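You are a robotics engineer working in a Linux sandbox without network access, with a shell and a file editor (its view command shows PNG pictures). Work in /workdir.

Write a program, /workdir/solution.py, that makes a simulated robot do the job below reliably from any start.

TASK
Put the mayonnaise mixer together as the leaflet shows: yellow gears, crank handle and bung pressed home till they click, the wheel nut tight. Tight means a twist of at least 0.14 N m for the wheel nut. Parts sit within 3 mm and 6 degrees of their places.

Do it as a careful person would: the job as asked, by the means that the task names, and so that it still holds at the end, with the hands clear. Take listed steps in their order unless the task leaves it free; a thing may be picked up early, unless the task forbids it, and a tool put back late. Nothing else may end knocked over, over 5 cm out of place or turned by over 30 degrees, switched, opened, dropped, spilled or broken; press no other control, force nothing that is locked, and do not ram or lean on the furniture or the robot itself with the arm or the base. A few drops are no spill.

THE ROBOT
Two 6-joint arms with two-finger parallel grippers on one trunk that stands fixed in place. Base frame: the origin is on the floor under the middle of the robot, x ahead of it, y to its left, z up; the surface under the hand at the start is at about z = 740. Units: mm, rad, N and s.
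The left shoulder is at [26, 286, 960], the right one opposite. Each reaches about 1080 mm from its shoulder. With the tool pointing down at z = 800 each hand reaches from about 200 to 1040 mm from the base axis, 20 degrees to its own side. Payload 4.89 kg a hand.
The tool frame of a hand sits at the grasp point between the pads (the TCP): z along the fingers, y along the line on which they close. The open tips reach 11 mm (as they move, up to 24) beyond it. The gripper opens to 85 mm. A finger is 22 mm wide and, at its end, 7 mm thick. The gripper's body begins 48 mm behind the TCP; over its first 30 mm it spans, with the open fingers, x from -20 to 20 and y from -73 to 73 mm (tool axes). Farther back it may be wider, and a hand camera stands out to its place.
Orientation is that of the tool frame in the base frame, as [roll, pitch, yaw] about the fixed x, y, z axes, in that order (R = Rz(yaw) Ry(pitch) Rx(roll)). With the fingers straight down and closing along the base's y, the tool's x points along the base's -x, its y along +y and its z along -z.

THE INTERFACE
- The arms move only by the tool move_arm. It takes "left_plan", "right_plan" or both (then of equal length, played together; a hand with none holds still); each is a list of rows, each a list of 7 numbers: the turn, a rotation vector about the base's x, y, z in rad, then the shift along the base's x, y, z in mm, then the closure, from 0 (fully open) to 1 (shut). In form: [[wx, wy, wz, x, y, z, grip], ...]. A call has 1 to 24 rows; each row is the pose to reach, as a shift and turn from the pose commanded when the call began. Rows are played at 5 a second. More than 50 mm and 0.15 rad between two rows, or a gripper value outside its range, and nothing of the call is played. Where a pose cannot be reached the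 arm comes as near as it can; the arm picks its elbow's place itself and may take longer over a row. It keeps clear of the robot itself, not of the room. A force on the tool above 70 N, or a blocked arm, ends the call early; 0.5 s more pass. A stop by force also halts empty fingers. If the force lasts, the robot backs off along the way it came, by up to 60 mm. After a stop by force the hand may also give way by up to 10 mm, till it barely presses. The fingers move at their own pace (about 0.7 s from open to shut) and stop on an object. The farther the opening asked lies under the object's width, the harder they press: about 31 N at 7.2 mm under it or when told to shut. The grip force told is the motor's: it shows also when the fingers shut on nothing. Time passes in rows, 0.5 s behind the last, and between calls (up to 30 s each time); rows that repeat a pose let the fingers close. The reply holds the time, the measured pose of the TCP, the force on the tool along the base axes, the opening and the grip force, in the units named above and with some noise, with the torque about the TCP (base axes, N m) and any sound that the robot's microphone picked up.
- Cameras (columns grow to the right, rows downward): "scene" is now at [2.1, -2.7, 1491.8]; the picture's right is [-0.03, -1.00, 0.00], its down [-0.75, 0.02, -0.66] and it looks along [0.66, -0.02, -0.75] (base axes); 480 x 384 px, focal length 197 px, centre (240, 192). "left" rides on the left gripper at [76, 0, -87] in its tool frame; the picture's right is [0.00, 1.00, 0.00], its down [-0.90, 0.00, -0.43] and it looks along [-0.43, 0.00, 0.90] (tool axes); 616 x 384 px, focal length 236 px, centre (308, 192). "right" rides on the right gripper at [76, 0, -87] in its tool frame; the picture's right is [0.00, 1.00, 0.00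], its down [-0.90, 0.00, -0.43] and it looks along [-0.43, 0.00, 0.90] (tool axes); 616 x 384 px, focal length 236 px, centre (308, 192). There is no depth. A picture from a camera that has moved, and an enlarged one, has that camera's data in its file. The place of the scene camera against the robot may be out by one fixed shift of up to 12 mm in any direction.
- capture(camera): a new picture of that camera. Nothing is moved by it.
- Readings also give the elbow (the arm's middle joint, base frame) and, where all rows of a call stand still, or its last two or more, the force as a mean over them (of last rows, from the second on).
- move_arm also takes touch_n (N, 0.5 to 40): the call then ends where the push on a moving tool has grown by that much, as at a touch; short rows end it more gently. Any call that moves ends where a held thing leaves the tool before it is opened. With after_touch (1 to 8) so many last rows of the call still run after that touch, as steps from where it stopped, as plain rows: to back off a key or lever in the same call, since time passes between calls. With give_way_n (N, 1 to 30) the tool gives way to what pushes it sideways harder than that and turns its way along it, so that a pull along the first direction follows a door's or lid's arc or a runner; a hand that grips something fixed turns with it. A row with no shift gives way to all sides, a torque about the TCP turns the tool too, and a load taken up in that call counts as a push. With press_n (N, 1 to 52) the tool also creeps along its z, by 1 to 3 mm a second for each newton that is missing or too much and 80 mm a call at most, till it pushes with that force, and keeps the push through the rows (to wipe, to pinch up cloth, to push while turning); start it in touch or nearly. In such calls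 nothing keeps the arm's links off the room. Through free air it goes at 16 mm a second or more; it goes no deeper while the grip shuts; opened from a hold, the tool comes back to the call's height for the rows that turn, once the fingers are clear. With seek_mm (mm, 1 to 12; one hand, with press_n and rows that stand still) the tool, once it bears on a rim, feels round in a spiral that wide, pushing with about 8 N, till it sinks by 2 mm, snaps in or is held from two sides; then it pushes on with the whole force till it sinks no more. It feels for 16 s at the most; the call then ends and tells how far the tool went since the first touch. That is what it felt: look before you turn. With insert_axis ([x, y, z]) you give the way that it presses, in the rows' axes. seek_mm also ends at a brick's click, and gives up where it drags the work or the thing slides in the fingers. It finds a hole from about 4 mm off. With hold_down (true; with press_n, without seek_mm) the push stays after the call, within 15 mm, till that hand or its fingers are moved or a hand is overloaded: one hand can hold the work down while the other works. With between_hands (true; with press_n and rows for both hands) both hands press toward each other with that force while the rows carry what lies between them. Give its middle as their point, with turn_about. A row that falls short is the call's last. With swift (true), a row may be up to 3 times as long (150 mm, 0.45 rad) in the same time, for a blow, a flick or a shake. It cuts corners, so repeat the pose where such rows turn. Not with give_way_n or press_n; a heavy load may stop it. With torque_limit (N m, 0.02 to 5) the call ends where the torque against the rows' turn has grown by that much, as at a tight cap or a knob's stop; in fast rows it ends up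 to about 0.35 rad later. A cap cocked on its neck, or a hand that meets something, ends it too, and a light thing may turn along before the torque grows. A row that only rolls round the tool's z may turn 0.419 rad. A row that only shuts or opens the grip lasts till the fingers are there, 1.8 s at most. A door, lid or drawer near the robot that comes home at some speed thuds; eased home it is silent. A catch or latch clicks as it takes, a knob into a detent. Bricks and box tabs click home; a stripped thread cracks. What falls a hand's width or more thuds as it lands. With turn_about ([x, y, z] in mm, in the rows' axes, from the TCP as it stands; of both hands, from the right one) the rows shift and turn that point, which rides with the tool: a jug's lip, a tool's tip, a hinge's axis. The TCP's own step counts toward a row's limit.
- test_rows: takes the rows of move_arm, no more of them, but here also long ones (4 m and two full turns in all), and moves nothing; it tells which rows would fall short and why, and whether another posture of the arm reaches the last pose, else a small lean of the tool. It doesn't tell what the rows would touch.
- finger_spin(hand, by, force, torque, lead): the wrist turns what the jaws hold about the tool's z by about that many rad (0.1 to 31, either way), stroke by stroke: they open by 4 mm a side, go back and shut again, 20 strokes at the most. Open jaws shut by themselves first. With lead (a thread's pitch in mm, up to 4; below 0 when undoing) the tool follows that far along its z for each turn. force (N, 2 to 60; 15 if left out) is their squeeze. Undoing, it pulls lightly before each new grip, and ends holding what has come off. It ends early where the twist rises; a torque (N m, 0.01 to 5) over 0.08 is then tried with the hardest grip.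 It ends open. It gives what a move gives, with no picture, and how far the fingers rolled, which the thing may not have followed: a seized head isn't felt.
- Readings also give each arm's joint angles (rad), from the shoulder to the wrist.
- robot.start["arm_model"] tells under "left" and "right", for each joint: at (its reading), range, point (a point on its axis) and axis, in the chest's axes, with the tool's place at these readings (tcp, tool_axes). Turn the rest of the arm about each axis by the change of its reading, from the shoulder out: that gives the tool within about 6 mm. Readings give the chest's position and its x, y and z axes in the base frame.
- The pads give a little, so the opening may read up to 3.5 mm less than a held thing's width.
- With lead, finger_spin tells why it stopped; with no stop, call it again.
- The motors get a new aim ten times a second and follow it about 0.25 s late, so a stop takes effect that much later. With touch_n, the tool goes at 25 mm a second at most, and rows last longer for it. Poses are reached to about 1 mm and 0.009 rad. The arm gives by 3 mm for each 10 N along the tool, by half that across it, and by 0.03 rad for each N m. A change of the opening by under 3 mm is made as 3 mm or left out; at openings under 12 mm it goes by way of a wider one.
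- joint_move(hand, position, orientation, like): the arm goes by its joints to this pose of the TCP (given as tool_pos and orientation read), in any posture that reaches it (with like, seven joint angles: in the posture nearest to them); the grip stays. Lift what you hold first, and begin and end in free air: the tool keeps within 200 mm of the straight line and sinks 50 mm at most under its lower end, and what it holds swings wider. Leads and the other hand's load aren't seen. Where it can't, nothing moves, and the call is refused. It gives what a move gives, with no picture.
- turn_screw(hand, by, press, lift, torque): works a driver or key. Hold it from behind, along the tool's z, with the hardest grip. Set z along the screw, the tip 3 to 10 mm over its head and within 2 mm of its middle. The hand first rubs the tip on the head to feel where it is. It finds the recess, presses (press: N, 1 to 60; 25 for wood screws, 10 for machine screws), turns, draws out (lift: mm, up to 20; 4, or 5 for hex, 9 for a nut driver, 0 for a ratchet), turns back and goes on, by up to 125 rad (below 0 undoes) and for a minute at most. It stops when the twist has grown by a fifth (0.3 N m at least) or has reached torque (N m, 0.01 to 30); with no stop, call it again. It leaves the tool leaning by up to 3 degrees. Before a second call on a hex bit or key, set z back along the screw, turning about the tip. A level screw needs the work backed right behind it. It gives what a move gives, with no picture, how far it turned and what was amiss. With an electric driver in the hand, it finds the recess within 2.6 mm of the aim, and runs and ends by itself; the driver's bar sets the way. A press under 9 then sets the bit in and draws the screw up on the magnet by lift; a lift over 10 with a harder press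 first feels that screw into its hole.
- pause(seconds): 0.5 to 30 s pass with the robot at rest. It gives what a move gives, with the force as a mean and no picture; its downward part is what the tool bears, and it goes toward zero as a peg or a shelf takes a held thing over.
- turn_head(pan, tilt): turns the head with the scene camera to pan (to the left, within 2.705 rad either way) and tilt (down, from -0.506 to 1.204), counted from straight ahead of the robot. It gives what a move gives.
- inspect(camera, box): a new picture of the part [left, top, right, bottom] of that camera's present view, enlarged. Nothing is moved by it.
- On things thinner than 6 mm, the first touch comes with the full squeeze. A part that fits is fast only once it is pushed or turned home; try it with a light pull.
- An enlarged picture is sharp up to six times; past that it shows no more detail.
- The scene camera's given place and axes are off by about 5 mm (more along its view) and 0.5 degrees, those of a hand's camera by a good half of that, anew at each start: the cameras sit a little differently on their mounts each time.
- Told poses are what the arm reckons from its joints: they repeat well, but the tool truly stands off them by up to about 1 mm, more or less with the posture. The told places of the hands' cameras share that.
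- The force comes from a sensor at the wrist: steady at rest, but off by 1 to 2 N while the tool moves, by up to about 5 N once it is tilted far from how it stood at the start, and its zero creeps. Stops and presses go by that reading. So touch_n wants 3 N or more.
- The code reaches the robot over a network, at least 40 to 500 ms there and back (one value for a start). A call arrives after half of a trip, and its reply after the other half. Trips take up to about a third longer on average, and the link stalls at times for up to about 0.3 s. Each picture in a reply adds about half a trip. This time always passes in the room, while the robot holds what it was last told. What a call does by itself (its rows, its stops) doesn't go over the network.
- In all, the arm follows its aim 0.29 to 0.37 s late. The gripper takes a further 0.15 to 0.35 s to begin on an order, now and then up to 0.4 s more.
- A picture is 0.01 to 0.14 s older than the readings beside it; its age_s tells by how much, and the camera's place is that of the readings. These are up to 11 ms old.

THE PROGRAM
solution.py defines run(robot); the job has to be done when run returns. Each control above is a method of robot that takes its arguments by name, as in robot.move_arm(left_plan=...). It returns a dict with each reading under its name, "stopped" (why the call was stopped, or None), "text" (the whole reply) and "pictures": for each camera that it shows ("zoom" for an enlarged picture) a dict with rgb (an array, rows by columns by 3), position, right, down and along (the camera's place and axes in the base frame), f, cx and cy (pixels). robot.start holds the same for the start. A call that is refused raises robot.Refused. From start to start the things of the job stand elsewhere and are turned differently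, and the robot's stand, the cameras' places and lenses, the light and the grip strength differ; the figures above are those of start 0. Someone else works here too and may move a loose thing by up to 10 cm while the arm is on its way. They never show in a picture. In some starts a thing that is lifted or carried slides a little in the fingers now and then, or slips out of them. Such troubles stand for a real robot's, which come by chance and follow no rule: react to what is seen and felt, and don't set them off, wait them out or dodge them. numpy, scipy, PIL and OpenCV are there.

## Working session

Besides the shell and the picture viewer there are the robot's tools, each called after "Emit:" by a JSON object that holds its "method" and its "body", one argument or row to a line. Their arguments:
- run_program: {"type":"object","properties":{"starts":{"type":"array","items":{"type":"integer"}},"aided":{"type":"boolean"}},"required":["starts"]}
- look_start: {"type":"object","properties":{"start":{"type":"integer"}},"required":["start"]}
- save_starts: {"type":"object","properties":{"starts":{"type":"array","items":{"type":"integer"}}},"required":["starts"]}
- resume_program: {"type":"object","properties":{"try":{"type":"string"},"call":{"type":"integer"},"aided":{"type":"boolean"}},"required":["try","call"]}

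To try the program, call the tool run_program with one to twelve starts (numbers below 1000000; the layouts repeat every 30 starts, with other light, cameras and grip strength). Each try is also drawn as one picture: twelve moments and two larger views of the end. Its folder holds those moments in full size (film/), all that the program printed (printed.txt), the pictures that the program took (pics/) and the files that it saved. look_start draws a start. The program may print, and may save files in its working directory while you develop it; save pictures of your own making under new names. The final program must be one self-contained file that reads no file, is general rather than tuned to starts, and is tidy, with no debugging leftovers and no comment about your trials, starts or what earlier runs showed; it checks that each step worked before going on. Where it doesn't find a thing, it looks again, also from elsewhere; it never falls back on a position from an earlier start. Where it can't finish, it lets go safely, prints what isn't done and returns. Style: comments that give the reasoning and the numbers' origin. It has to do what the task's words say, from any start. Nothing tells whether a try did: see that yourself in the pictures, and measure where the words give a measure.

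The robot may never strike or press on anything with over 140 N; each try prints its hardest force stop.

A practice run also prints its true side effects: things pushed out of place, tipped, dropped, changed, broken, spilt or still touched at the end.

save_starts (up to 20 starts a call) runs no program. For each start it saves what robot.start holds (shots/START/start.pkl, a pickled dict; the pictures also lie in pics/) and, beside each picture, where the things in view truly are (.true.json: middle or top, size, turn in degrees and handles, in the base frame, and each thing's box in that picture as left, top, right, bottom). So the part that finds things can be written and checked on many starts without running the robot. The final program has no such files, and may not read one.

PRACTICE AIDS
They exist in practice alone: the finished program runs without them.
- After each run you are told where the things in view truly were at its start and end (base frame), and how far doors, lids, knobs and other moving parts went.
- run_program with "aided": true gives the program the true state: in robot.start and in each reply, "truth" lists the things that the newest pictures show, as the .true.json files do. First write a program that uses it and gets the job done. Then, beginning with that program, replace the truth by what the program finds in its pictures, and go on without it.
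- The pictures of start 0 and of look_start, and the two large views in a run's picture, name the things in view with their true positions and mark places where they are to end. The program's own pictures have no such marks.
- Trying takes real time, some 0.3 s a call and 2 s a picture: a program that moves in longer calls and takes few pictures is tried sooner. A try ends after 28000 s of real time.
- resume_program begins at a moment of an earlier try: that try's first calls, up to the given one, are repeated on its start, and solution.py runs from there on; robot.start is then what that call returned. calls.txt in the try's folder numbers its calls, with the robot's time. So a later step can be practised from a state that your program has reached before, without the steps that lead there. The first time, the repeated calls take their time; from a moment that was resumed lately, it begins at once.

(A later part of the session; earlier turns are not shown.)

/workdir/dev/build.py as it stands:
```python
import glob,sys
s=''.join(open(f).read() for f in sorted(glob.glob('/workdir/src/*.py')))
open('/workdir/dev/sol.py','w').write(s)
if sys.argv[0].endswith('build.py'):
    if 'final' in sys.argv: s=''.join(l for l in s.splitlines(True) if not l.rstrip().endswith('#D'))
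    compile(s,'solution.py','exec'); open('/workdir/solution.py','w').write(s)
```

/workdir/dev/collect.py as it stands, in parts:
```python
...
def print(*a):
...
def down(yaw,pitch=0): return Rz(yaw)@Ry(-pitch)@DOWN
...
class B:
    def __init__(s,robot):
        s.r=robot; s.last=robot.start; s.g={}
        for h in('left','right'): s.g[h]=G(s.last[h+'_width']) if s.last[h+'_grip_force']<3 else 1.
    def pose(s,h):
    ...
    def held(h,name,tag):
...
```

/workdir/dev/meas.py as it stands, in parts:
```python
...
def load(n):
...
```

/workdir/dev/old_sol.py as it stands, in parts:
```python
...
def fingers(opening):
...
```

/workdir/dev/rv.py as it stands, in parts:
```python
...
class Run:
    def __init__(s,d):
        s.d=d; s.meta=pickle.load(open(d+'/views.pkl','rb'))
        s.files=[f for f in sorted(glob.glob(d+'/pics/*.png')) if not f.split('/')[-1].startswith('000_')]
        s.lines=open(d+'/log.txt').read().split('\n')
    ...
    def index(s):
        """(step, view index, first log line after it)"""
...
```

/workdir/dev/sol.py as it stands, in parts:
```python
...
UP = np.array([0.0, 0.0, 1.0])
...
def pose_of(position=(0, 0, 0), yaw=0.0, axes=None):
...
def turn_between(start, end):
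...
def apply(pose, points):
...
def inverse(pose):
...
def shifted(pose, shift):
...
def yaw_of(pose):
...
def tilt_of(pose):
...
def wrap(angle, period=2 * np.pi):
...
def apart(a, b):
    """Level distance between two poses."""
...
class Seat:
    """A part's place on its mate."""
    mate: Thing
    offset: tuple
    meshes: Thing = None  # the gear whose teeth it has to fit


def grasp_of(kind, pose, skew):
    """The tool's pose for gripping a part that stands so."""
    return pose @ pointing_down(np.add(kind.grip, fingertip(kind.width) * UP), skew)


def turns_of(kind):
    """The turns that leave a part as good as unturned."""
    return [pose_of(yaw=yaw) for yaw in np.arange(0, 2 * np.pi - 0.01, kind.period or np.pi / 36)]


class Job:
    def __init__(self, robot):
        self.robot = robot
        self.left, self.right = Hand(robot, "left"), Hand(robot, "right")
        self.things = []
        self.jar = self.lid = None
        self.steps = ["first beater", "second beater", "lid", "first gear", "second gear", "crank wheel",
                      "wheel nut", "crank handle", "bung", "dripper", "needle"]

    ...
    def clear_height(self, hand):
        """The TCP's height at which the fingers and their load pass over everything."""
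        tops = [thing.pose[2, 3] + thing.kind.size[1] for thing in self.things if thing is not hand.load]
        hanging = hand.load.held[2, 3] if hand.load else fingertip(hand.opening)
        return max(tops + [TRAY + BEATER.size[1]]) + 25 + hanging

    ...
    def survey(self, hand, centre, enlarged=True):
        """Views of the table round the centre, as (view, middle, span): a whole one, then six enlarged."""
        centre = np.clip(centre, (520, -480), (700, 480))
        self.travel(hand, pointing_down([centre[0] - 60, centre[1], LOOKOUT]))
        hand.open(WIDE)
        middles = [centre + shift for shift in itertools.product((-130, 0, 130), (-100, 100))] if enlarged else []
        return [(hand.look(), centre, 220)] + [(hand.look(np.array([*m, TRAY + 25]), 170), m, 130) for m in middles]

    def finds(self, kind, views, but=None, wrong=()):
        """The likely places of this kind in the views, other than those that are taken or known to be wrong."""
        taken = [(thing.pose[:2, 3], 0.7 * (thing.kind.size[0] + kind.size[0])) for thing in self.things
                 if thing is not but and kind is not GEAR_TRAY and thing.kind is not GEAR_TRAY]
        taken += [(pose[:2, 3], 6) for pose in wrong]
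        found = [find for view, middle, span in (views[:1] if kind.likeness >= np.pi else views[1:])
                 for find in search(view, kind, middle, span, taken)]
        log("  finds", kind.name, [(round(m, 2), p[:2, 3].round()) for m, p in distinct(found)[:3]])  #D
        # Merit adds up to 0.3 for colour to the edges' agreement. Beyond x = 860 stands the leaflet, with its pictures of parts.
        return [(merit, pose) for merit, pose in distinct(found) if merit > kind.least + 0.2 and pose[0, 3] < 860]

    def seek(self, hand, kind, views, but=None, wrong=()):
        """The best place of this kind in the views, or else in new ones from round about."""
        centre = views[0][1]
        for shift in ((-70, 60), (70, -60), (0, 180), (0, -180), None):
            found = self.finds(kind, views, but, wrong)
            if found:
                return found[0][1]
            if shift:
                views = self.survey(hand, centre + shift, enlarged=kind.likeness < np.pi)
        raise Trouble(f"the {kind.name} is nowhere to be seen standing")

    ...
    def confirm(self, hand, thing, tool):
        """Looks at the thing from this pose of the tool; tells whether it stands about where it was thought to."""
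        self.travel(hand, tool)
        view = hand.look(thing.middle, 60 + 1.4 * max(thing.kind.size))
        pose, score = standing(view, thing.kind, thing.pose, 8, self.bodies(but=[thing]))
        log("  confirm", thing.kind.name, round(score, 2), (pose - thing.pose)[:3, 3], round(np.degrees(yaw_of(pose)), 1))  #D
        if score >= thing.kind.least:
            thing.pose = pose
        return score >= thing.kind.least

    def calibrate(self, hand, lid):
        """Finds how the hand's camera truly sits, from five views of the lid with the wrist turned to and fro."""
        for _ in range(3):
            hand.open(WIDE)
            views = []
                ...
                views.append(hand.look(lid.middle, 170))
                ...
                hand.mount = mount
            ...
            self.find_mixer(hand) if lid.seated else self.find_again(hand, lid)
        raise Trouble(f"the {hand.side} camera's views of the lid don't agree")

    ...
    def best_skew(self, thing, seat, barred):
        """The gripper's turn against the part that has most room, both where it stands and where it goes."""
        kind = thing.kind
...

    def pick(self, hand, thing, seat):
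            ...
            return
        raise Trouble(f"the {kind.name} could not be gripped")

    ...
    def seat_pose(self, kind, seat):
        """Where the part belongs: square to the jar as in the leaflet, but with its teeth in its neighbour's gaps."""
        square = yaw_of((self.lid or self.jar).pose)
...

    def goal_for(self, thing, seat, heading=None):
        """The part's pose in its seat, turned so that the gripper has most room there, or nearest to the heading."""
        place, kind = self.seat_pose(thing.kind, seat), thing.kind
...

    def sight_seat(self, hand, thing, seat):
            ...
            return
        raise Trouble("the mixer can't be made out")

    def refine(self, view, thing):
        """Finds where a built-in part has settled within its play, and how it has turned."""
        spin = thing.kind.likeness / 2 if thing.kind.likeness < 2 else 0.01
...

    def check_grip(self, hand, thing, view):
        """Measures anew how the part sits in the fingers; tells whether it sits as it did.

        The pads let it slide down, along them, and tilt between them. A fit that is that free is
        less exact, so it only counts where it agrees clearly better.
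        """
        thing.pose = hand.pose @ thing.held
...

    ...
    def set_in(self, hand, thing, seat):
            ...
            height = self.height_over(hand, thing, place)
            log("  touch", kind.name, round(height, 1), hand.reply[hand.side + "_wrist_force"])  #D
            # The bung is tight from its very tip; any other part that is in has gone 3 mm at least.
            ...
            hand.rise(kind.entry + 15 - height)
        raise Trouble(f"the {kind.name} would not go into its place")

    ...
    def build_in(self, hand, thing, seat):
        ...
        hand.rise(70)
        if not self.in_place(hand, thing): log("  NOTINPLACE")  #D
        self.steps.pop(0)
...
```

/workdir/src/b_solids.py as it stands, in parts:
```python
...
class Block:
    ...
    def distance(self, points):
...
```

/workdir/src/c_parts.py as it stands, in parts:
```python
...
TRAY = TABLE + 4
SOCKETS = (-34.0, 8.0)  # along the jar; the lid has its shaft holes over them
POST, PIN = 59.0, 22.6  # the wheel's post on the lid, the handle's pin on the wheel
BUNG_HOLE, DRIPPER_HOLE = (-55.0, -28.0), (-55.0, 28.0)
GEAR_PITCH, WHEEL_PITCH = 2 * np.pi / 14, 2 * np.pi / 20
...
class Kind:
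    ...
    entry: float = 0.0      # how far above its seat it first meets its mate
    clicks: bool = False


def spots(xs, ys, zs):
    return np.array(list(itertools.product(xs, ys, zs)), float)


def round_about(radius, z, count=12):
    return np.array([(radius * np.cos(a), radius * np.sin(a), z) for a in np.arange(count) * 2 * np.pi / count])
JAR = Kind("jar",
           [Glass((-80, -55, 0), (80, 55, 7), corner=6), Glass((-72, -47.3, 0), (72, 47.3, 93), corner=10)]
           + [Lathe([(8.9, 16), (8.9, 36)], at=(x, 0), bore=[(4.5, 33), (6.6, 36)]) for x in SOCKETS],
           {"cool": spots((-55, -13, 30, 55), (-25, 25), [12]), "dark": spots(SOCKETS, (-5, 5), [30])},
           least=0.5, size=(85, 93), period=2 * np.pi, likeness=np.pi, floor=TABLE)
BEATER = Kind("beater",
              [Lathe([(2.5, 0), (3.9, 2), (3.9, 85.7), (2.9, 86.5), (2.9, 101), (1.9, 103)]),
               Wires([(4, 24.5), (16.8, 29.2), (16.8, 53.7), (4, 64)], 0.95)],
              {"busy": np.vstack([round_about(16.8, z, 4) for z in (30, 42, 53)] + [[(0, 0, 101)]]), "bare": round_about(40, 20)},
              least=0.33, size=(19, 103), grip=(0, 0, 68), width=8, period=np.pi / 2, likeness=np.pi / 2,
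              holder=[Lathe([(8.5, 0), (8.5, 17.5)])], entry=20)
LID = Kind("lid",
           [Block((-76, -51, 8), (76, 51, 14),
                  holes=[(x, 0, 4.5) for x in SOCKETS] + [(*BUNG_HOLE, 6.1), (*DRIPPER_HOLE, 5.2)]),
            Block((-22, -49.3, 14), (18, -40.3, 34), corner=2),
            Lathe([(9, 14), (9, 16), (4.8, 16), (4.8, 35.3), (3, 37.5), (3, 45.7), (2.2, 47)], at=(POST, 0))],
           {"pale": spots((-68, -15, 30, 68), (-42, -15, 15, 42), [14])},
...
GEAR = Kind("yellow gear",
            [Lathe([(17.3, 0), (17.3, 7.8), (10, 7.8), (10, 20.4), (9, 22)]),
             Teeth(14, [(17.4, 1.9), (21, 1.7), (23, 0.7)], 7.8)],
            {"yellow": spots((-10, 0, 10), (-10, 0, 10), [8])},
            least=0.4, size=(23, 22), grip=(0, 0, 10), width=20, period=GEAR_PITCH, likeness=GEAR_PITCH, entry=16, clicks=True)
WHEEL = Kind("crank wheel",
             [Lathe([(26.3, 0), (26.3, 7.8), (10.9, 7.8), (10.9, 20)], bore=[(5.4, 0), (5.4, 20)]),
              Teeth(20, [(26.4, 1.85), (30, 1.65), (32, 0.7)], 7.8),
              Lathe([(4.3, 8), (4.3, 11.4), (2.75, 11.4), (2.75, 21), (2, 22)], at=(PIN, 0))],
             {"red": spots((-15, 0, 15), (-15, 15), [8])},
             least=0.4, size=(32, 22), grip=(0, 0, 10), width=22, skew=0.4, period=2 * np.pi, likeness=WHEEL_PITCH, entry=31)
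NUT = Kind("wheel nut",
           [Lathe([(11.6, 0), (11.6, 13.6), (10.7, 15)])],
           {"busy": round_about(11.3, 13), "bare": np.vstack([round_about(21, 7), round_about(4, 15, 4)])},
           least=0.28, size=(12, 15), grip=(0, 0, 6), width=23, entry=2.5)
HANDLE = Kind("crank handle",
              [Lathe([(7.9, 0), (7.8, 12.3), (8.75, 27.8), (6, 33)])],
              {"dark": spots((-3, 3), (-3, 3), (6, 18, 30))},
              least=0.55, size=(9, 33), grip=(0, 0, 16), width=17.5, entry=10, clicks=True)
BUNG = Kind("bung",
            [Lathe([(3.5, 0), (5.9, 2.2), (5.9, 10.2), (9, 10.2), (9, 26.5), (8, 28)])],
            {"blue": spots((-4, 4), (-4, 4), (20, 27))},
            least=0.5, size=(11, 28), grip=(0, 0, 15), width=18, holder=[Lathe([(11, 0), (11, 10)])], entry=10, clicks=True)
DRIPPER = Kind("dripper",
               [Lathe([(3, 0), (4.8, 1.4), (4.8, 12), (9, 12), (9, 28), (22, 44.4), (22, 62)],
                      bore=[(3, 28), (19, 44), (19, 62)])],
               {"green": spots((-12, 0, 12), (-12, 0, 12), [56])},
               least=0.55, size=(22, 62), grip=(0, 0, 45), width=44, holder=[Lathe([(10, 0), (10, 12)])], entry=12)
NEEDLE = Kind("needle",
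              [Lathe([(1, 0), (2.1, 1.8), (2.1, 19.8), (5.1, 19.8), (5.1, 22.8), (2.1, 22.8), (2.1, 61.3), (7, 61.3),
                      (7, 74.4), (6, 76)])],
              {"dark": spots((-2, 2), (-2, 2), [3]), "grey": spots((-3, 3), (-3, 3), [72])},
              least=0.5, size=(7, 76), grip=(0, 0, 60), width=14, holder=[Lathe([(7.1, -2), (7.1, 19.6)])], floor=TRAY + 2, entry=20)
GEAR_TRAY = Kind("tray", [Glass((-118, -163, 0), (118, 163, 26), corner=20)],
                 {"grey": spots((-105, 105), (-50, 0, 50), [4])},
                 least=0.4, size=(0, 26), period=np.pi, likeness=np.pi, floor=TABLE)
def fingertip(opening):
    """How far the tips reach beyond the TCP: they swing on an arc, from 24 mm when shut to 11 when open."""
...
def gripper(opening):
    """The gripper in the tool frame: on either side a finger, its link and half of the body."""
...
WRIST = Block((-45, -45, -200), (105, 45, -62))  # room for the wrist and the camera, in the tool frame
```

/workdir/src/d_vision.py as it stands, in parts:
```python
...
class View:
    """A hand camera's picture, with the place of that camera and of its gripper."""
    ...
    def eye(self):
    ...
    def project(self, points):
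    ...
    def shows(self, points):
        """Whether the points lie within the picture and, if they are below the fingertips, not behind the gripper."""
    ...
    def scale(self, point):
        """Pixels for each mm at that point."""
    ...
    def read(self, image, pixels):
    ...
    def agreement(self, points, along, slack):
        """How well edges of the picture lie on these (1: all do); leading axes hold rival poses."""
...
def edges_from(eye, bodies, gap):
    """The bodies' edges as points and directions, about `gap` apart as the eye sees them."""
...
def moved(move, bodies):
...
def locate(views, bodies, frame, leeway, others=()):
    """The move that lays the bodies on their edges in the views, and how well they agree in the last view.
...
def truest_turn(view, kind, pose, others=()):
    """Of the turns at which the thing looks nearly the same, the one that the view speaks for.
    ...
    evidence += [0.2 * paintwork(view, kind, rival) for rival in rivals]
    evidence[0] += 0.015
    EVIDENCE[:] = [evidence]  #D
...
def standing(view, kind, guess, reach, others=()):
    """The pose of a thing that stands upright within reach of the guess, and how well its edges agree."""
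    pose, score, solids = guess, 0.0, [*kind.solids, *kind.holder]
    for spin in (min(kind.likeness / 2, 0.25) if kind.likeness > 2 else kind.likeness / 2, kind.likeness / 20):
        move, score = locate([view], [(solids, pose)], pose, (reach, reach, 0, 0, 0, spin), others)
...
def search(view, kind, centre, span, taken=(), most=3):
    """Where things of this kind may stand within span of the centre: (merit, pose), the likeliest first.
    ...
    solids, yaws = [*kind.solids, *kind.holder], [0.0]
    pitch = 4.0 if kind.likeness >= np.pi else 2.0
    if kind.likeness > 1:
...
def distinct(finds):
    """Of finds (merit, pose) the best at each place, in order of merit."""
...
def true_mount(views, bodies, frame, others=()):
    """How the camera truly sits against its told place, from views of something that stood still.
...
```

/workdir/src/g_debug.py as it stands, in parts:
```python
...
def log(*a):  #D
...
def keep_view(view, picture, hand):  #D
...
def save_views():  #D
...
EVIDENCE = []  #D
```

```bash
cd /workdir && cat > src/e_hand.py <<'E'


# ------------------------------------------------------------------ the hands

DOWN = pose_of(axes=np.diag([-1.0, 1.0, -1.0]))
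WIDE = 85.0
MOST_HEADING = 2.3  # the wrist turns 3.05 rad either way, and the arm's own swing takes up to 0.7 of that


class Trouble(Exception):
    """The job can't go on."""


class Slipped(Exception):
    """What a hand held has left its fingers."""


def pointing_down(position, heading=0.0):
    """A tool pose; at heading 0 the fingers close along y and the camera is on the robot's side."""
    return pose_of(position, heading) @ DOWN


def heading_of(tool):
    return yaw_of(tool @ DOWN)


class Hand:
    """One arm with its gripper and camera."""

    def __init__(self, robot, side):
        self.robot, self.side = robot, side
        self.mount = np.eye(4)  # the camera's true place against its told one
        self.clicked = False
        self.load = None  # the thing in its fingers
        self.take(robot.start)
        self.closure = float(np.clip(1 - self.opening / WIDE, 0, 1))
        self.lens = View(robot.start["pictures"][side], self.mount, self.pose, self.opening)
        self.lens_place = inverse(self.pose) @ self.lens.told

    def take(self, reply):
        self.pose = pose_of(reply[self.side + "_tool_pos"],
                            axes=Rotation.from_euler("xyz", reply[self.side + "_orientation"]).as_matrix())
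        self.opening, self.stopped = reply[self.side + "_width"], reply["stopped"]
        self.clicked |= "snap" in reply["text"]
        self.reply = reply  #D
        if (self.stopped and "force on the tool changed" not in self.stopped) or "heard" in reply["text"]: log("    !", self.side, (self.stopped or "")[:170], [x for x in reply["text"].split("\n") if "heard" in x], self.pose[:3, 3], self.opening, "t", reply["time_s"])  #D
        if self.load:
            self.load.pose = self.pose @ self.load.held
            if self.opening < self.load.kind.width - 5:  # the pads give 3.5 mm at most
                self.load = None
                raise Slipped("a part slipped out of the fingers")

    def play(self, steps, **options):
        """Plays steps (turn, shift); tells whether they ran to their end."""
        rows = [[*map(float, step), self.closure] for step in steps]
        self.take(self.robot.move_arm(**{self.side + "_plan": rows}, **options))
        return not self.stopped

    def shift(self, way, twist=(0, 0, 0), pace=40.0, **options):
        """Goes this far, at `pace` mm a row, and comes to rest; tells whether it got there."""
        whole = np.concatenate([twist, way])
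        count = int(max(1, np.ceil(np.linalg.norm(way) / pace), np.ceil(np.linalg.norm(twist) / 0.13)))
        for done in range(0, count, 23):
            steps = [whole * (k + 1) / count for k in range(min(23, count - done))]
            if not self.play(steps + steps[-1:], **options):
                return False
        return True

    def move(self, goal, **options):
        return self.shift(goal[:3, 3] - self.pose[:3, 3], turn_between(self.pose, goal), **options)

    def rise(self, way):
        """Straight up: gently out of whatever it is in, then briskly."""
        self.shift(min(way, 25) * UP, pace=8)
        if way > 25:
            self.shift((way - 25) * UP)

    def travel(self, goal, height):
        """Up to that height at least, across, and over the goal; the wrist turns by way of heading 0."""
        if self.pose[2, 3] < height - 3:
            self.shift((height - self.pose[2, 3]) * UP)
        legs = [shifted(goal, max(0.0, height - goal[2, 3]) * UP)]
        start, end = heading_of(self.pose), heading_of(goal)
        if abs(end - start) > 2.5:
            legs.insert(0, pointing_down((self.pose[:3, 3] + legs[0][:3, 3]) / 2, (start + end) / 2))
        for leg in legs:
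            if not self.move(leg) and not self.move(leg, pace=20, touch_n=10):
                raise Trouble(f"the {self.side} arm was stopped on its way: {self.stopped}")

    def steer(self, point, goal, heights):
        """Brings a point of the tool frame down to these heights over the goal in turn; tells whether it met nothing.

        The joints have about 0.5 mm of slack. Mending the miss only while going down keeps that
        slack on one side, and mending it in part keeps the tool from swinging to and fro.
        """
        for height in heights:
            miss = goal + height * UP - apply(self.pose, point)
            if np.hypot(*miss[:2]) < 1.5:
                miss[:2] *= 0.7
            if not self.shift(miss, pace=5, touch_n=6):
                return False
        return True

    def feel_down(self, way):
        """Down till it touches, by this much at most. The first 6 mm, where a rim may be met, are the
        slowest, since a stop takes a quarter of a second."""
        if self.shift(-6 * UP, pace=1.5, touch_n=4) and way > 6:
            self.shift((6 - way) * UP, pace=3, touch_n=4)

    def open(self, opening):
        self.closure = float(np.clip(1 - opening / WIDE, 0, 1))
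        self.load = None
        self.play([np.zeros(6)])

    def press(self, force, wiggle=0.0):
        """Pushes along the fingers for about two seconds, turning to and fro by the wiggle meanwhile."""
        turns = wiggle * np.sin(np.linspace(0, 2 * np.pi, 13)[1:])
        self.play([[0, 0, angle, 0, 0, 0] for angle in turns], press_n=force)

    def spin(self, angle, torque):
        """Turns what is between the fingers along a thread of 1 mm; gives how far they rolled."""
        self.load = None
        reply = self.robot.finger_spin(hand=self.side, by=angle, force=20, torque=torque, lead=float(np.sign(angle)))
        self.take(reply)
        log("  spin", self.pose[:3, 3], round(heading_of(self.pose), 2), reply["fingers rolled"], self.opening, reply[self.side + "_wrist_torque"])  #D
        return abs(reply["fingers rolled"])

    def look(self, point=None, size=0.0):
        """The camera's view, or an enlarged one that is `size` mm high at the point."""
        if point is None:
            reply = self.robot.capture(camera=self.side)
        else:
            self.lens.camera = self.pose @ self.lens_place @ self.mount
            whole = np.array(self.lens.blind.shape[::-1])
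            half = whole / 2 * np.clip(size * self.lens.scale(point) / whole[1], 1 / 6, 1)
            middle = np.clip(self.lens.project(point), half, whole - half)
            box = [round(float(edge)) for edge in (*(middle - half), *(middle + half))]
            reply = self.robot.inspect(camera=self.side, box=box)
        self.clicked |= "snap" in reply["text"]
        view = View(reply["pictures"][self.side if point is None else "zoom"], self.mount, self.pose, self.opening)
        keep_view(view, reply["pictures"][self.side if point is None else "zoom"], self)  #D
        if "heard" in reply["text"]: log("    ! look", reply["text"][-80:])  #D
        return view

    def look_at_grip(self, kind):
        below = fingertip(kind.width) + kind.grip[2] - kind.size[1] / 2
        return self.look(apply(self.pose, [0, 0, below]), 55 + max(kind.size[0], 0.45 * kind.size[1]))

    @property
    def pads(self):
        """The frame between the ends of the pads, where a part can pivot."""
        return self.pose @ pose_of([0, 0, fingertip(self.opening) - 8])
E
cat > src/f_job.py <<'E'


# ------------------------------------------------------------------ the job

LOOKOUT = 1120.0  # from this height a hand's camera sees a whole tray
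LEAFLET = 870.0   # beyond this x stands the leaflet, with its pictures of parts
SEEN = 0.3        # edges agree to 0.4 ... 0.9 with a thing that is there, and to 0.25 at most by chance
# Where a part is tried again when it meets a rim, in mm along the tool's x and y. One camera
# judges x worst, since a shift along its line of sight hardly shows.
RETRIES = ((0, 0), (0, 0), (1.2, 0), (-1.2, 0), (0, 1.1), (0, -1.1), (2.3, 0), (-2.3, 0),
           (1.2, 1.2), (-1.2, -1.2), (1.2, -1.2), (-1.2, 1.2))
THREAD = 5.9  # mm, and as many turns, from where the nut rests on its post to where it is tight
TIGHT = 0.2   # N m: safely over the 0.14 asked, and too little to turn the jar on its pad


@dataclass(eq=False)
class Thing:
    kind: Kind
    pose: np.ndarray
    seated: bool = False
    held: np.ndarray = None  # its pose in the tool frame while it is gripped
    home: np.ndarray = None  # where it stood before

    @property
    def body(self):
        return self.kind.solids, self.pose

    @property
    def middle(self):
        return apply(self.pose, [0, 0, self.kind.size[1] / 2])

    def height_over(self, place):
        return self.pose[2, 3] - place[2, 3]


@dataclass
class Seat:
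    """A part's place on its mate."""
    mate: Thing
    offset: tuple
    meshes: Thing = None  # the gear whose teeth it has to fit


def grasp_of(kind, pose, skew):
    """The tool's pose for gripping a part that stands so."""
    return pose @ pointing_down(np.add(kind.grip, fingertip(kind.width) * UP), skew)


def turns_of(kind):
    """The turns that leave a part as good as unturned."""
    return [pose_of(yaw=yaw) for yaw in np.arange(0, 2 * np.pi - 0.01, kind.period or np.pi / 36)]


class Job:
    def __init__(self, robot):
        self.left, self.right = Hand(robot, "left"), Hand(robot, "right")
        self.things = []
        self.jar = self.lid = None  # the lid counts here once it is on
        self.steps = ["first beater", "second beater", "lid", "first gear", "second gear", "crank wheel",
                      "wheel nut", "crank handle", "bung", "dripper", "needle"]

    def assemble(self):
        left, right = self.left, self.right
        self.park(right)
        lid = self.find(left, LID, self.survey(left, (670, 340), enlarged=False))
        self.calibrate(left, lid)
        views = self.survey(left, lid.pose[:2, 3] - (90, 0))
        beaters = [self.find(left, BEATER, views) for _ in SOCKETS]
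        self.find_jar(left)
        for beater, x in zip(beaters, SOCKETS):
            self.build_in(left, beater, Seat(self.jar, (x, 0, 16)))
        self.build_in(left, lid, Seat(self.jar, (0, 0, 86)))
        self.lid = lid
        self.park(left)

        self.calibrate(right, lid)
        views = self.survey(right, (660, -290))
        # The plain parts come last, when the places of the coloured ones are ruled out.
        first, second, wheel, dripper, bung, needle, handle, nut = (
            self.find(right, kind, views) for kind in (GEAR, GEAR, WHEEL, DRIPPER, BUNG, NEEDLE, HANDLE, NUT))
        self.things += [Thing(GEAR_TRAY, pose) for _, pose in self.finds(GEAR_TRAY, views)[:1]]
        self.build_in(right, first, Seat(beaters[0], (0, 0, 87)))
        self.build_in(right, second, Seat(beaters[1], (0, 0, 87), meshes=first))
        self.build_in(right, wheel, Seat(lid, (POST, 0, 16), meshes=second))
        self.build_in(right, nut, Seat(lid, (POST, 0, 37.7 + THREAD)))
        self.build_in(right, handle, Seat(wheel, (PIN, 0, 12)))
        self.build_in(right, bung, Seat(lid, (*BUNG_HOLE, 4)))
        self.build_in(right, dripper, Seat(lid, (*DRIPPER_HOLE, 2)))
        self.build_in(right, needle, Seat(dripper, (0, 0, 8)))
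        self.park(right)

    def build_in(self, hand, thing, seat):
        log(self.steps[0].upper())  #D
        for _ in range(4):
            try:
                self.pick(hand, thing, seat)
                self.set_in(hand, thing, seat)
            except Slipped:  # it is looked for in its seat first, in case it fell in
                log("  SLIPPED", thing.pose[:3, 3])  #D
                hand.open(thing.kind.width + 18)
                thing.pose = self.seat_pose(thing.kind, seat)
            if self.finish(hand, thing):
                self.steps.pop(0)
                return
        raise Trouble(f"the {thing.kind.name} would not stay in its place")

    def withdraw(self):
        """Puts back what a hand still holds, and takes both hands out of the way."""
        for hand in (self.left, self.right):
            thing = hand.load
            if thing:
                self.travel(hand, thing.home @ inverse(thing.held))
                hand.steer(thing.held[:3, 3], thing.home[:3, 3], (35, 25))
                hand.feel_down(thing.height_over(thing.home) + 4)
                hand.open(thing.kind.width + 10)
            self.park(hand)

    # -------------------------------------------------------------- keeping clear

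    def bodies(self, but=()):
        return [thing.body for thing in self.things if thing not in but]

    def clear_height(self, hand):
        """The TCP's height at which the fingers and their load pass over everything."""
        tops = [thing.pose[2, 3] + thing.kind.size[1] for thing in self.things if thing is not hand.load]
        hanging = hand.load.held[2, 3] if hand.load else fingertip(hand.opening)
        return max(tops + [TRAY + BEATER.size[1]]) + 25 + hanging

    def rise_clear(self, hand):
        if self.clear_height(hand) > hand.pose[2, 3] + 3:
            hand.rise(self.clear_height(hand) - hand.pose[2, 3])

    def travel(self, hand, goal):
        hand.travel(goal, self.clear_height(hand))

    def park(self, hand):
        self.travel(hand, pointing_down([520, 400 if hand is self.left else -400, LOOKOUT]))

    def awkwardness(self, thing, tools, opening):
        """For each of the tool's poses at the thing: how near other things come, and how far the wrist is turned."""
        points = edges_from(tools[0][:3, 3] + 900 * UP, self.bodies(but=[thing]), 2.5)[0]
        costs = []
        for tool in tools:
            local = apply(inverse(tool), points)
            room = min(block.distance(local).min() for block in [*gripper(opening), WRIST])
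            heading = abs(heading_of(tool))
            costs.append(max(0.0, 7 - room) ** 2 + 2 * heading ** 2 + 1000 * (heading > MOST_HEADING))
        return np.array(costs)

    # -------------------------------------------------------------- looking for things

    def survey(self, hand, centre, enlarged=True):
        """Views of the table round the centre, as (view, middle, span): a whole one, then six enlarged."""
        centre = np.clip(centre, (520, -480), (700, 480))
        self.travel(hand, pointing_down([centre[0] - 60, centre[1], LOOKOUT]))
        hand.open(WIDE)
        middles = [centre + shift for shift in itertools.product((-130, 0, 130), (-100, 100))] if enlarged else []
        return [(hand.look(), centre, 220)] + [(hand.look(np.array([*m, TRAY + 25]), 170), m, 130) for m in middles]

    def finds(self, kind, views, but=None, wrong=()):
        """The likely places of this kind in the views, other than those that are taken or known to be wrong."""
        taken = [(thing.pose[:2, 3], 0.7 * (thing.kind.size[0] + kind.size[0])) for thing in self.things
                 if thing is not but and GEAR_TRAY not in (kind, thing.kind)]
        taken += [(pose[:2, 3], 6) for pose in wrong]
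        found = [find for view, middle, span in (views[:1] if kind.large else views[1:])
                 for find in search(view, kind, middle, span, taken)]
        log("  finds", kind.name, [(round(m, 2), p[:2, 3].round()) for m, p in distinct(found)[:3]])  #D
        # Merit adds up to 0.3 for colour to the edges' agreement.
        return [(merit, pose) for merit, pose in distinct(found) if merit > kind.least + 0.2 and pose[0, 3] < LEAFLET]

    def seek(self, hand, kind, views, but=None, wrong=()):
        """The best place of this kind in the views, or else in new ones from round about."""
        centre, shifts = views[0][1], [(-70, 60), (70, -60), (0, 180), (0, -180)]
        while not (found := self.finds(kind, views, but, wrong)):
            if not shifts:
                raise Trouble(f"the {kind.name} is nowhere to be seen standing")
            views = self.survey(hand, centre + shifts.pop(0), enlarged=not kind.large)
        return found[0][1]

    def find(self, hand, kind, views):
        self.things.append(Thing(kind, self.seek(hand, kind, views)))
        return self.things[-1]

    def find_again(self, hand, thing, wrong=()):
        views = self.survey(hand, thing.pose[:2, 3], enlarged=not thing.kind.large)
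        thing.pose = self.seek(hand, thing.kind, views, thing, wrong)

    def confirm(self, hand, thing, tool):
        """Looks at the thing from this pose of the tool; tells whether it stands about where it was thought to."""
        self.travel(hand, tool)
        view = hand.look(thing.middle, 60 + 1.4 * max(thing.kind.size))
        pose, score = standing(view, thing.kind, thing.pose, 8, self.bodies(but=[thing]))
        log("  confirm", thing.kind.name, round(score, 2), (pose - thing.pose)[:3, 3], round(np.degrees(yaw_of(pose)), 1), np.sort(EVIDENCE[0])[-2:] if thing.kind.period > 2 and EVIDENCE else "")  #D
        if score >= thing.kind.least:
            thing.pose = pose
        return score >= thing.kind.least

    def find_jar(self, hand):
        self.jar = self.find(hand, JAR, self.survey(hand, (660, 0), enlarged=False))
        self.jar.seated = True
        for heading in (0, -0.8, 0.8):
            if self.confirm(hand, self.jar, pointing_down([*self.jar.pose[:2, 3], 980], heading) @ pose_of([-50, 0, 0])):
                return
            self.find_again(hand, self.jar)
        raise Trouble("the jar can't be made out")

    def calibrate(self, hand, lid):
        """Finds how the hand's camera truly sits, from five views of the lid with the wrist turned to and fro."""
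        for _ in range(3):
            hand.open(WIDE)
            views = []
            for heading, height in ((1.57, 120), (1.57, 210), (0, 160), (-1.57, 210), (-1.57, 120)):
                self.travel(hand, pointing_down(lid.middle + height * UP, heading) @ pose_of([-25, 0, 0]))
                views.append(hand.look(lid.middle, 170))
            mount, move, misfit = true_mount(views, [lid.body], lid.pose, self.bodies(but=[lid]))
            log("calib", hand.side, mount[:3, 3], 1000 * turn_between(np.eye(4), mount), (move @ lid.pose - lid.pose)[:2, 3], round(misfit, 2))  #D
            if misfit < 0.5:  # views of a lid that stood still agree to 0.2 or 0.3 mm
                hand.mount = mount
                self.carry_along(lid, move)
                return
            if lid.seated:
                self.find_mixer(hand)
            else:
                self.find_again(hand, lid)
        raise Trouble(f"the {hand.side} camera's views of the lid don't agree")

    def carry_along(self, thing, move):
        """Takes note that the thing has moved, and with it all that is built together with it."""
        for other in self.things:
            if other is thing or (thing.seated and other.seated):
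                other.pose = move @ other.pose

    def fit_mixer(self, view, reach, shift=(0, 0, 0)):
        """The mixer's move, within reach of the shift, that agrees best with the view, and how well it does.

        Once the lid is on, the jar is left out: little of it shows, and it is the lid's holes that count.
        """
        shown = [thing for thing in self.things if thing.seated and not (self.lid and thing is self.jar)]
        start = pose_of(shift)
        move, score = locate([view], moved(start, [thing.body for thing in shown]), start @ (self.lid or self.jar).pose,
                             (reach, reach, 0, 0, 0, reach / 70), self.bodies(but=shown))
        log("  mixer", round(score, 2), (move @ start @ (self.lid or self.jar).pose - (self.lid or self.jar).pose)[:2, 3], round(np.degrees(yaw_of(move)), 2))  #D
        return move @ start, score

    def find_mixer(self, hand):
        """Looks for the mixer from higher up and from either side, as far as someone may have moved it."""
        finds, middle = [], (self.lid or self.jar).middle
        for aside in (0, 130, -130):
            self.travel(hand, pointing_down([middle[0], middle[1] + aside, 1060]))
            view = hand.look(middle, 330)
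            finds += [self.fit_mixer(view, 25, shift) for shift in spots(*[(-80, -40, 0, 40, 80)] * 2, [0])]
        move, score = max(finds, key=lambda find: find[1])
        if score < SEEN:
            raise Trouble("the mixer is nowhere to be seen")
        self.carry_along(self.jar, move)

    # -------------------------------------------------------------- picking up

    def best_skew(self, thing, seat, barred):
        """The gripper's turn against the part that has most room, both where it stands and where it goes."""
        kind = thing.kind
        skews = np.arange(-36, 36) * np.pi / 36
        skews = skews[np.abs(wrap(skews, np.pi)) <= kind.skew + 1e-6]
        grasps = [grasp_of(kind, thing.pose, skew) for skew in skews]
        costs = self.awkwardness(thing, grasps, kind.width + 18)
        for heading in barred:
            costs += [30 * max(0.0, 1 - abs(wrap(heading_of(grasp) - heading))) for grasp in grasps]
        if kind.period > 1:  # with a finer period the part goes in at whatever heading is best there
            place = self.seat_pose(kind, seat)
            costs += np.min([self.awkwardness(thing, [grasp_of(kind, place @ again, skew) for skew in skews],
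                                              kind.width + 10) for again in turns_of(kind)], axis=0)
        return skews[costs.argmin()]

    def pick(self, hand, thing, seat):
        """Grips the part and lifts it. Where a try fails, the next is made from another side."""
        kind, failures = thing.kind, []
        for _ in range(10):
            self.rise_clear(hand)
            hand.open(kind.width + 18)
            barred = [heading for pose, heading in failures if apart(pose, thing.pose) < 6]
            skew = self.best_skew(thing, seat, barred)
            grasp = grasp_of(kind, thing.pose, skew)
            if not self.confirm(hand, thing, shifted(grasp, 90 * UP)):
                failures.append((thing.pose, heading_of(grasp)))
                # A place where a close look has twice shown no such part is ruled out.
                self.find_again(hand, thing, [pose for pose, _ in failures
                                              if sum(apart(pose, other) < 6 for other, _ in failures) > 1])
                continue
            skew = self.best_skew(thing, seat, barred)
            if abs(heading_of(grasp_of(kind, thing.pose, skew)) - heading_of(grasp)) > 0.5:
                continue
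            if self.grip(hand, thing, skew):
                hand.rise(30)
                return
            failures.append((thing.pose, heading_of(grasp)))
        raise Trouble(f"the {kind.name} could not be gripped")

    def grip(self, hand, thing, skew):
        """Comes down round the part and shuts the fingers; tells whether they hold it."""
        kind, others = thing.kind, self.bodies(but=[thing])
        grasp = grasp_of(kind, thing.pose, skew)
        hand.move(shifted(grasp, (hand.pose[2, 3] - grasp[2, 3]) * UP))
        if not hand.steer(np.zeros(3), grasp[:3, 3], (12, 0)):
            log("  BUMPED", hand.pose[2, 3] - grasp[2, 3])  #D
            return False
        # Someone may have moved it while the hand came down.
        pose, score = standing(hand.look_at_grip(kind), kind, thing.pose, 2.5, others)
        log("  pre", round(score, 2), (pose - thing.pose)[:2, 3], round(np.degrees(yaw_of(pose)), 1), "heading", round(heading_of(hand.pose), 2), "off", (inverse(hand.pose) @ grasp_of(kind, pose, skew))[:3, 3])  #D
        if score < kind.least or apart(pose, thing.pose) > 2.5 or abs(yaw_of(inverse(thing.pose) @ pose)) > 0.25:
            return False
        thing.pose = thing.home = pose
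        miss = grasp_of(kind, pose, skew)[:3, 3] - hand.pose[:3, 3]
        if np.linalg.norm(miss) > 1:
            hand.shift(miss, touch_n=6)
        hand.open(0)
        if abs(hand.opening - kind.width) > 4:
            log("  WIDTH", hand.opening)  #D
            hand.open(kind.width + 18)
            return False
        # The jaws centre it, but it still stands on its foot: so its height is known.
        move, score = locate([hand.look_at_grip(kind)], [thing.body], hand.pads,
                             (1.5, 2.5, 0.2, 0.02, 0.02, 0.1 * bool(kind.period)), [*others, (kind.holder, pose)])
        thing.pose = move @ pose
        thing.held, hand.load = inverse(hand.pose) @ thing.pose, thing
        log("  gripped", round(score, 2), hand.opening, thing.held[:3, 3], hand.reply[hand.side + "_grip_force"])  #D
        return True

    def check_grip(self, hand, view):
        """Measures anew how the part sits in the fingers; tells whether it sits as it did.

        The pads let it slide down, along them, and tilt between them. A fit that is that free is
        less exact, so it only counts where it agrees clearly better.
        """
        thing = hand.load
        spin, others = 0.03 * bool(thing.kind.period), self.bodies(but=[thing])
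        (firm, firm_score), (free, free_score) = (
            locate([view], [thing.body], hand.pads, leeway, others)
            for leeway in ((1, 1, 0.2, 0.02, 0.01, spin), (6, 1, 14, 0.06 if thing.kind is LID else 0.02, 0.22, spin)))
        slid = free_score > firm_score + 0.08
        log("  grip", round(firm_score, 2), round(free_score, 2), *[np.concatenate([(inverse(hand.pose) @ m @ thing.pose - thing.held)[:3, 3], np.degrees(hand.pose[:3, :3].T @ turn_between(np.eye(4), m))]) for m in (firm, free)], "SLID" * slid)  #D
        if max(firm_score, free_score) > SEEN:
            thing.pose = (free if slid else firm) @ thing.pose
            thing.held = inverse(hand.pose) @ thing.pose
        return not slid

    # -------------------------------------------------------------- setting in

    def seat_pose(self, kind, seat):
        """Where the part belongs: square to the jar as in the leaflet, but with its teeth in its neighbour's gaps."""
        square = yaw_of((self.lid or self.jar).pose)
        place, yaw = apply(seat.mate.pose, seat.offset), square
        if seat.meshes:
            # As many pitches as the neighbour is turned on from facing this part with a gap, this one turns back.
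            yaw -= wrap((yaw_of(seat.meshes.pose) - square) / GEAR_PITCH - 0.5, 1.0) * kind.likeness
        if kind is LID:  # the shafts may lean in their sockets; meet them halfway
            place[:2] += 0.5 * (np.mean([beater.pose[:2, 3] for beater in self.beaters], axis=0)
                                - apply(self.jar.pose, [np.mean(SOCKETS), 0, 0])[:2])
        return pose_of(place, yaw)

    @property
    def beaters(self):
        return [thing for thing in self.things if thing.kind is BEATER]

    def goal_for(self, thing, seat, heading=None):
        """The part's pose in its seat, turned so that the gripper has most room there, or nearest to the heading."""
        place, kind = self.seat_pose(thing.kind, seat), thing.kind
        places = [place @ again for again in turns_of(kind)]
        tools = [place @ inverse(thing.held) for place in places]
        if heading is None:
            return places[self.awkwardness(thing, tools, kind.width + 10).argmin()]
        return places[np.argmin([abs(heading_of(tool) - heading) for tool in tools])]

    def sight_seat(self, hand, seat):
        """Looks at the seat past the held part, from straight over it: there the arm errs as it will further down."""
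        thing = hand.load
        for _ in range(3):
            place = self.goal_for(thing, seat)
            tool = shifted(place @ inverse(thing.held), (thing.kind.entry + 55) * UP)
            if thing.kind is LID:  # it would hide the jar
                tool = shifted(tool, 110 * self.jar.pose[:3, 1])
            self.travel(hand, tool)
            view = hand.look(place[:3, 3] + 15 * UP, 120 if self.lid else 150)
            move, score = self.fit_mixer(view, 7)
            if score > SEEN:
                self.carry_along(self.jar, move)
                for other in self.beaters if thing.kind is LID else filter(None, (seat.mate, seat.meshes)):
                    self.refine(view, other)
                return
            self.find_mixer(hand)
        raise Trouble("the mixer can't be made out")

    def refine(self, view, thing):
        """Finds where a built-in part has settled within its play, and how it has turned."""
        spin, others = 0.01 if thing.kind.large else thing.kind.likeness / 2, self.bodies(but=[thing])
        move, score = locate([view], [thing.body], thing.pose, (1, 1, 0, 0, 0, spin), others)
        log("  refine", thing.kind.name, round(score, 2), (move @ thing.pose - thing.pose)[:2, 3], round(np.degrees(yaw_of(move)), 1))  #D
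        if score > SEEN:
            thing.pose = move @ thing.pose
            if thing.kind is WHEEL:
                thing.pose = truest_turn(view, WHEEL, thing.pose, others)
                log("  wheel turn", round(np.degrees(yaw_of(thing.pose)), 1), EVIDENCE[0][0], EVIDENCE[0][1:].max())  #D

    def line_up(self, hand, seat):
        """Brings the part upright over its seat and looks that neither it nor the mixer has shifted; gives its goal."""
        thing = hand.load
        kind, heading = thing.kind, heading_of(self.goal_for(thing, seat) @ inverse(thing.held))
        for _ in range(4):
            place = self.goal_for(thing, seat, heading)
            hand.move(shifted(place @ inverse(thing.held), max(thing.height_over(place), kind.entry + 15) * UP))
            hand.steer(thing.held[:3, 3], place[:3, 3], [kind.entry + 12])
            view = hand.look_at_grip(kind)
            steady = self.check_grip(hand, view)
            move, score = self.fit_mixer(view, 3)
            if score > SEEN and apart(move @ place, place) > 1.5:
                self.sight_seat(hand, seat)
            elif steady:
                break
        return self.goal_for(thing, seat, heading)

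    def set_in(self, hand, thing, seat):
        """Sets the held part into its seat; where it meets a rim, it is lifted and tried a little aside."""
        kind = thing.kind
        for attempt, aside in enumerate(RETRIES):
            if attempt % 4 < 2:
                self.sight_seat(hand, seat)
            place = self.line_up(hand, seat)
            aim = place[:3, 3] + hand.pose[:3, :2] @ aside
            hand.clicked = False
            if hand.steer(thing.held[:3, 3], aim, kind.entry + np.array([7, 4, 2])):
                log("  aim", aside, "miss", hand.pose[:3, :2].T @ (apply(hand.pose, thing.held[:3, 3]) - aim), "tilt", round(np.degrees(tilt_of(hand.pose @ thing.held)), 2), "heading", round(heading_of(hand.pose), 2))  #D
                hand.feel_down(thing.height_over(place) + 4)
            log("  touch", kind.name, round(thing.height_over(place), 1), hand.reply[hand.side + "_wrist_force"])  #D
            if self.push_home(hand, place, wiggle=0.08 * bool(seat.meshes)):
                hand.load, thing.pose = None, place
                return
            log("  MISS")  #D
            hand.rise(max(5.0, kind.entry + 15 - thing.height_over(place)))
        raise Trouble(f"the {kind.name} would not go into its place")

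    @staticmethod
    def push_home(hand, place, wiggle):
        """Pushes a part that has entered its mate down to its seat; tells whether it is there.

        Heights are good to about 1 mm. The click fits take 12 to 20 N; the others only rub.
        """
        thing = hand.load
        kind, height = thing.kind, thing.height_over(place)
        if height < -2.5:  # it has gone down beside its mate
            return False
        # The bung is tight from its very tip; any other part that has entered has gone 3 mm at least.
        if height < (kind.entry + 1 if kind is BUNG else kind.entry - 3):
            for force in (24, 28, 32) if kind.clicks else (10, 12, 14):
                if hand.clicked if kind.clicks else height < 1.2:
                    break
                hand.press(force, wiggle if height > 4 else 0.0)  # teeth that sit on teeth want turning
                before, height = height, thing.height_over(place)
                log("  press", force, round(height, 1), hand.clicked, hand.reply[hand.side + "_wrist_force"])  #D
                if height < -3.5 or height > max(3.0, before - 1):  # it slides in the fingers, or is stuck
                    break
        return height < 1.6 or (kind.clicks and hand.clicked and height < 4)

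    # -------------------------------------------------------------- making fast

    def finish(self, hand, thing):
        """Makes fast the part that was set in, and lets it go; tells whether all is as it should be."""
        kind = thing.kind
        if hand.opening > kind.width + 4:  # it slipped, and may or may not be there
            self.rise_clear(hand)
            if not self.in_place(hand, thing):
                return False
            if kind is NUT:
                return False
        elif kind is NUT and not self.tighten(hand, thing):
            return False
        else:
            hand.open(kind.width + 10)
            hand.rise(70)
            if not self.in_place(hand, thing):
                return False
        thing.seated = True
        if kind.clicks and not hand.clicked:
            self.press_on_top(hand, thing)
        return True

    def tighten(self, hand, nut):
        """Runs the nut down its thread; tells whether it came tight at the thread's end."""
        start, rolled = hand.pose[:3, 3], 0.0
        while rolled < 2 * np.pi * (THREAD + 3):
            rolled += hand.spin(13, TIGHT)
            if hand.stopped:
                break
            # The open fingers follow it down, to keep their whole bite.
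            hand.shift(start - min(THREAD, rolled / (2 * np.pi)) * UP - hand.pose[:3, 3], touch_n=6)
        if hand.stopped and "twist" in hand.stopped and rolled > 2 * np.pi * (THREAD - 2):
            nut.pose = shifted(nut.pose, -THREAD * UP)
            return True
        log("  NOTTIGHT", rolled)  #D
        if hand.stopped:  # it jams, so it went on askew: off with it, to be set on anew
            hand.spin(-min(rolled + 1, 30), 2 * TIGHT)
        hand.open(NUT.width + 10)
        return False

    def press_on_top(self, hand, thing):
        """Clicks a part home with the shut fingertips, where the grip was too weak for it."""
        log("  NOCLICK")  #D
        hand.open(0)
        top = apply(thing.pose, [0, 0, thing.kind.size[1]])
        for force in (28, 38):
            self.travel(hand, shifted(hand.pose, np.append(top[:2] - hand.pose[:2, 3], 0)))
            hand.steer([0, 0, fingertip(0)], top, (12, 6))
            hand.feel_down(10)
            hand.press(force)
            log("  top press", force, hand.pose[2, 3] - fingertip(0) - top[2], hand.clicked)  #D
            hand.rise(40)
            if hand.clicked:
                return
        raise Trouble(f"the {thing.kind.name} did not click")

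    def in_place(self, hand, thing):
        """Looks whether the part sits where it belongs, from up to three sides.

        If it doesn't, it is given the place where it stands instead.
        """
        kind, heading = thing.kind, heading_of(hand.pose)
        spin, sights = 0.05 if kind.large else kind.likeness / 2, []
        for aside in (0, 1, -1):
            if aside or apart(hand.pose, thing.pose) > 60:
                self.travel(hand, pointing_down(thing.middle + 100 * UP, np.clip(heading, -1, 1) + aside))
            view = hand.look(thing.middle, 130)
            move, score = self.fit_mixer(view, 6)
            if score > SEEN:
                self.carry_along(self.jar, move)
                thing.pose = move @ thing.pose
            move, score = locate([view], [thing.body], thing.pose, (1.2, 1.2, 8, 0.08, 0.08, spin),
                                 self.bodies(but=[thing]))
            pose = move @ thing.pose
            log("  result", kind.name, round(score, 2), (pose - thing.pose)[:3, 3], "tilt", round(np.degrees(tilt_of(pose)), 1), "yaw", round(np.degrees(yaw_of(move)), 1), "t", hand.reply["time_s"])  #D
            if score > SEEN and np.linalg.norm((pose - thing.pose)[:3, 3]) < 3 and tilt_of(pose) < 0.1:
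                self.refine(view, thing)
                return True
            sights.append((score, pose))
        log("  NOTINPLACE")  #D
        score, pose = max(sights, key=lambda sight: sight[0])
        if score > kind.least:
            thing.pose = pose_of(pose[:3, 3], yaw_of(pose))
        else:
            thing.pose = thing.home
        return False


def run(robot):
    job = Job(robot)
    try:
        job.assemble()
    except (Trouble, Slipped, robot.Refused) as trouble:
        print(f"Stopped: {trouble}. Not done: {', '.join(job.steps) or 'taking the hands away'}.")
        try:
            job.withdraw()
        except (Trouble, Slipped, robot.Refused) as trouble:
            print(f"The hands could not be taken away: {trouble}.")
    finally:  #D
        save_views()  #D
E
python - <<'E'
p='/workdir/src/c_parts.py'; s=open(p).read()
s=s.replace("""    clicks: bool = False

""","""    clicks: bool = False

    @property
    def large(self):
        \"\"\"Whether it is one of the box-like things, which show well enough without enlarging.\"\"\"
        return self.likeness >= np.pi

""",1)
open(p,'w').write(s)
p='/workdir/src/d_vision.py'; s=open(p).read()
s=s.replace("pitch = 4.0 if kind.likeness >= np.pi else 2.0","pitch = 4.0 if kind.large else 2.0")
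s=s.replace("for spin in (min(kind.likeness / 2, 0.25) if kind.likeness > 2 else kind.likeness / 2, kind.likeness / 20):","for spin in (0.25 if kind.large else kind.likeness / 2, kind.likeness / 20):")
open(p,'w').write(s)
E
python dev/build.py && sed -i 's/S\.View/View/' dev/rv.py && sed -i "s#sorted(glob.glob(d+'/pics/\*.png')) if not f.split('/')\[-1\].startswith('000_')#sorted(glob.glob(d+'/pics/*.png')) if not f.split('/')[-1].startswith('000_')#" dev/rv.py && cat > tmp/t_wheel.py <<'E'
import sys; sys.path.insert(0,'/workdir/dev')
from rv import *
TR={0:(636,-280,-82),1:(690,-283,-86),2:(636,-223,-90),3:(646,-273,-92)}
for st,(x,y,yaw) in TR.items():
    r=Run(f'/workdir/runs/012_start{st}')
    for step,i,l in r.index():
        if step=='CRANK WHEEL' and l.split()[0] in('confirm','pre'):
            v=r.view(i)
            for d in (0,54,180):
                p,s=standing(v,WHEEL,pose_of((x,y,744),np.radians(yaw+d)),3)
                e=np.sort(sol.EVIDENCE[0])
                print(st,l.split()[0],d,round(s,2),round(np.degrees(wrap(yaw_of(p)-np.radians(yaw))),1),(e[-3:]*100).round(1))
E
python tmp/t_wheel.py
```

```text
0 confirm 0 0.71 0.4 [54.1 54.3 62.5]
0 confirm 54 0.71 0.4 [54.2 54.4 62.5]
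0 confirm 180 0.71 0.4 [54.1 54.5 62.4]
0 confirm 0 0.73 0.3 [54.4 54.7 64.7]
0 confirm 54 0.73 0.3 [54.5 54.9 64.8]
0 confirm 180 0.73 0.3 [54.4 54.7 64.8]
0 pre 0 0.65 0.1 [47.  48.1 56.4]
0 pre 54 0.65 0.0 [47.  48.1 56.4]
0 pre 180 0.66 0.1 [47.  48.1 56.4]
1 confirm 0 0.73 0.3 [54.4 54.7 64. ]
1 confirm 54 0.73 0.3 [54.4 54.7 64. ]
1 confirm 180 0.73 0.3 [54.4 54.7 64. ]
1 pre 0 0.66 -125.7 [44.7 45.6 46.2]
1 pre 54 0.68 -107.6 [44.8 44.8 47.4]
1 pre 180 0.68 -107.7 [44.8 44.9 47.4]
2 confirm 0 0.74 0.2 [55.2 55.4 64.1]
2 confirm 54 0.74 0.2 [55.2 55.4 64.1]
2 confirm 180 0.74 0.2 [55.3 55.4 64.1]
2 pre 0 0.66 72.3 [43.7 44.3 46.8]
2 pre 54 0.67 72.2 [44.  44.4 47. ]
2 pre 180 0.67 72.2 [44.  44.4 47. ]
3 confirm 0 0.73 0.1 [55.  55.1 64.1]
3 confirm 54 0.73 0.1 [55.  55.1 64. ]
3 confirm 180 0.73 0.1 [55. 55. 64.]
3 pre 0 0.63 -0.1 [43.7 44.6 54.1]
3 pre 54 0.63 -0.1 [43.7 44.5 54.1]
3 pre 180 0.63 -0.1 [43.7 44.5 54.1]
```

```bash
cd /workdir && sed -i 's/    evidence\[0\] += 0.015/    evidence[0] += 0.04  # the wheel'"'"'s pin, the least such feature, counts 0.08; chance up to 0.03/' src/d_vision.py && python dev/build.py && grep -n "evidence\[0\]" solution.py
```

```text
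549:    evidence[0] += 0.04  # the wheel's pin, the least such feature, counts 0.08; chance up to 0.03
```

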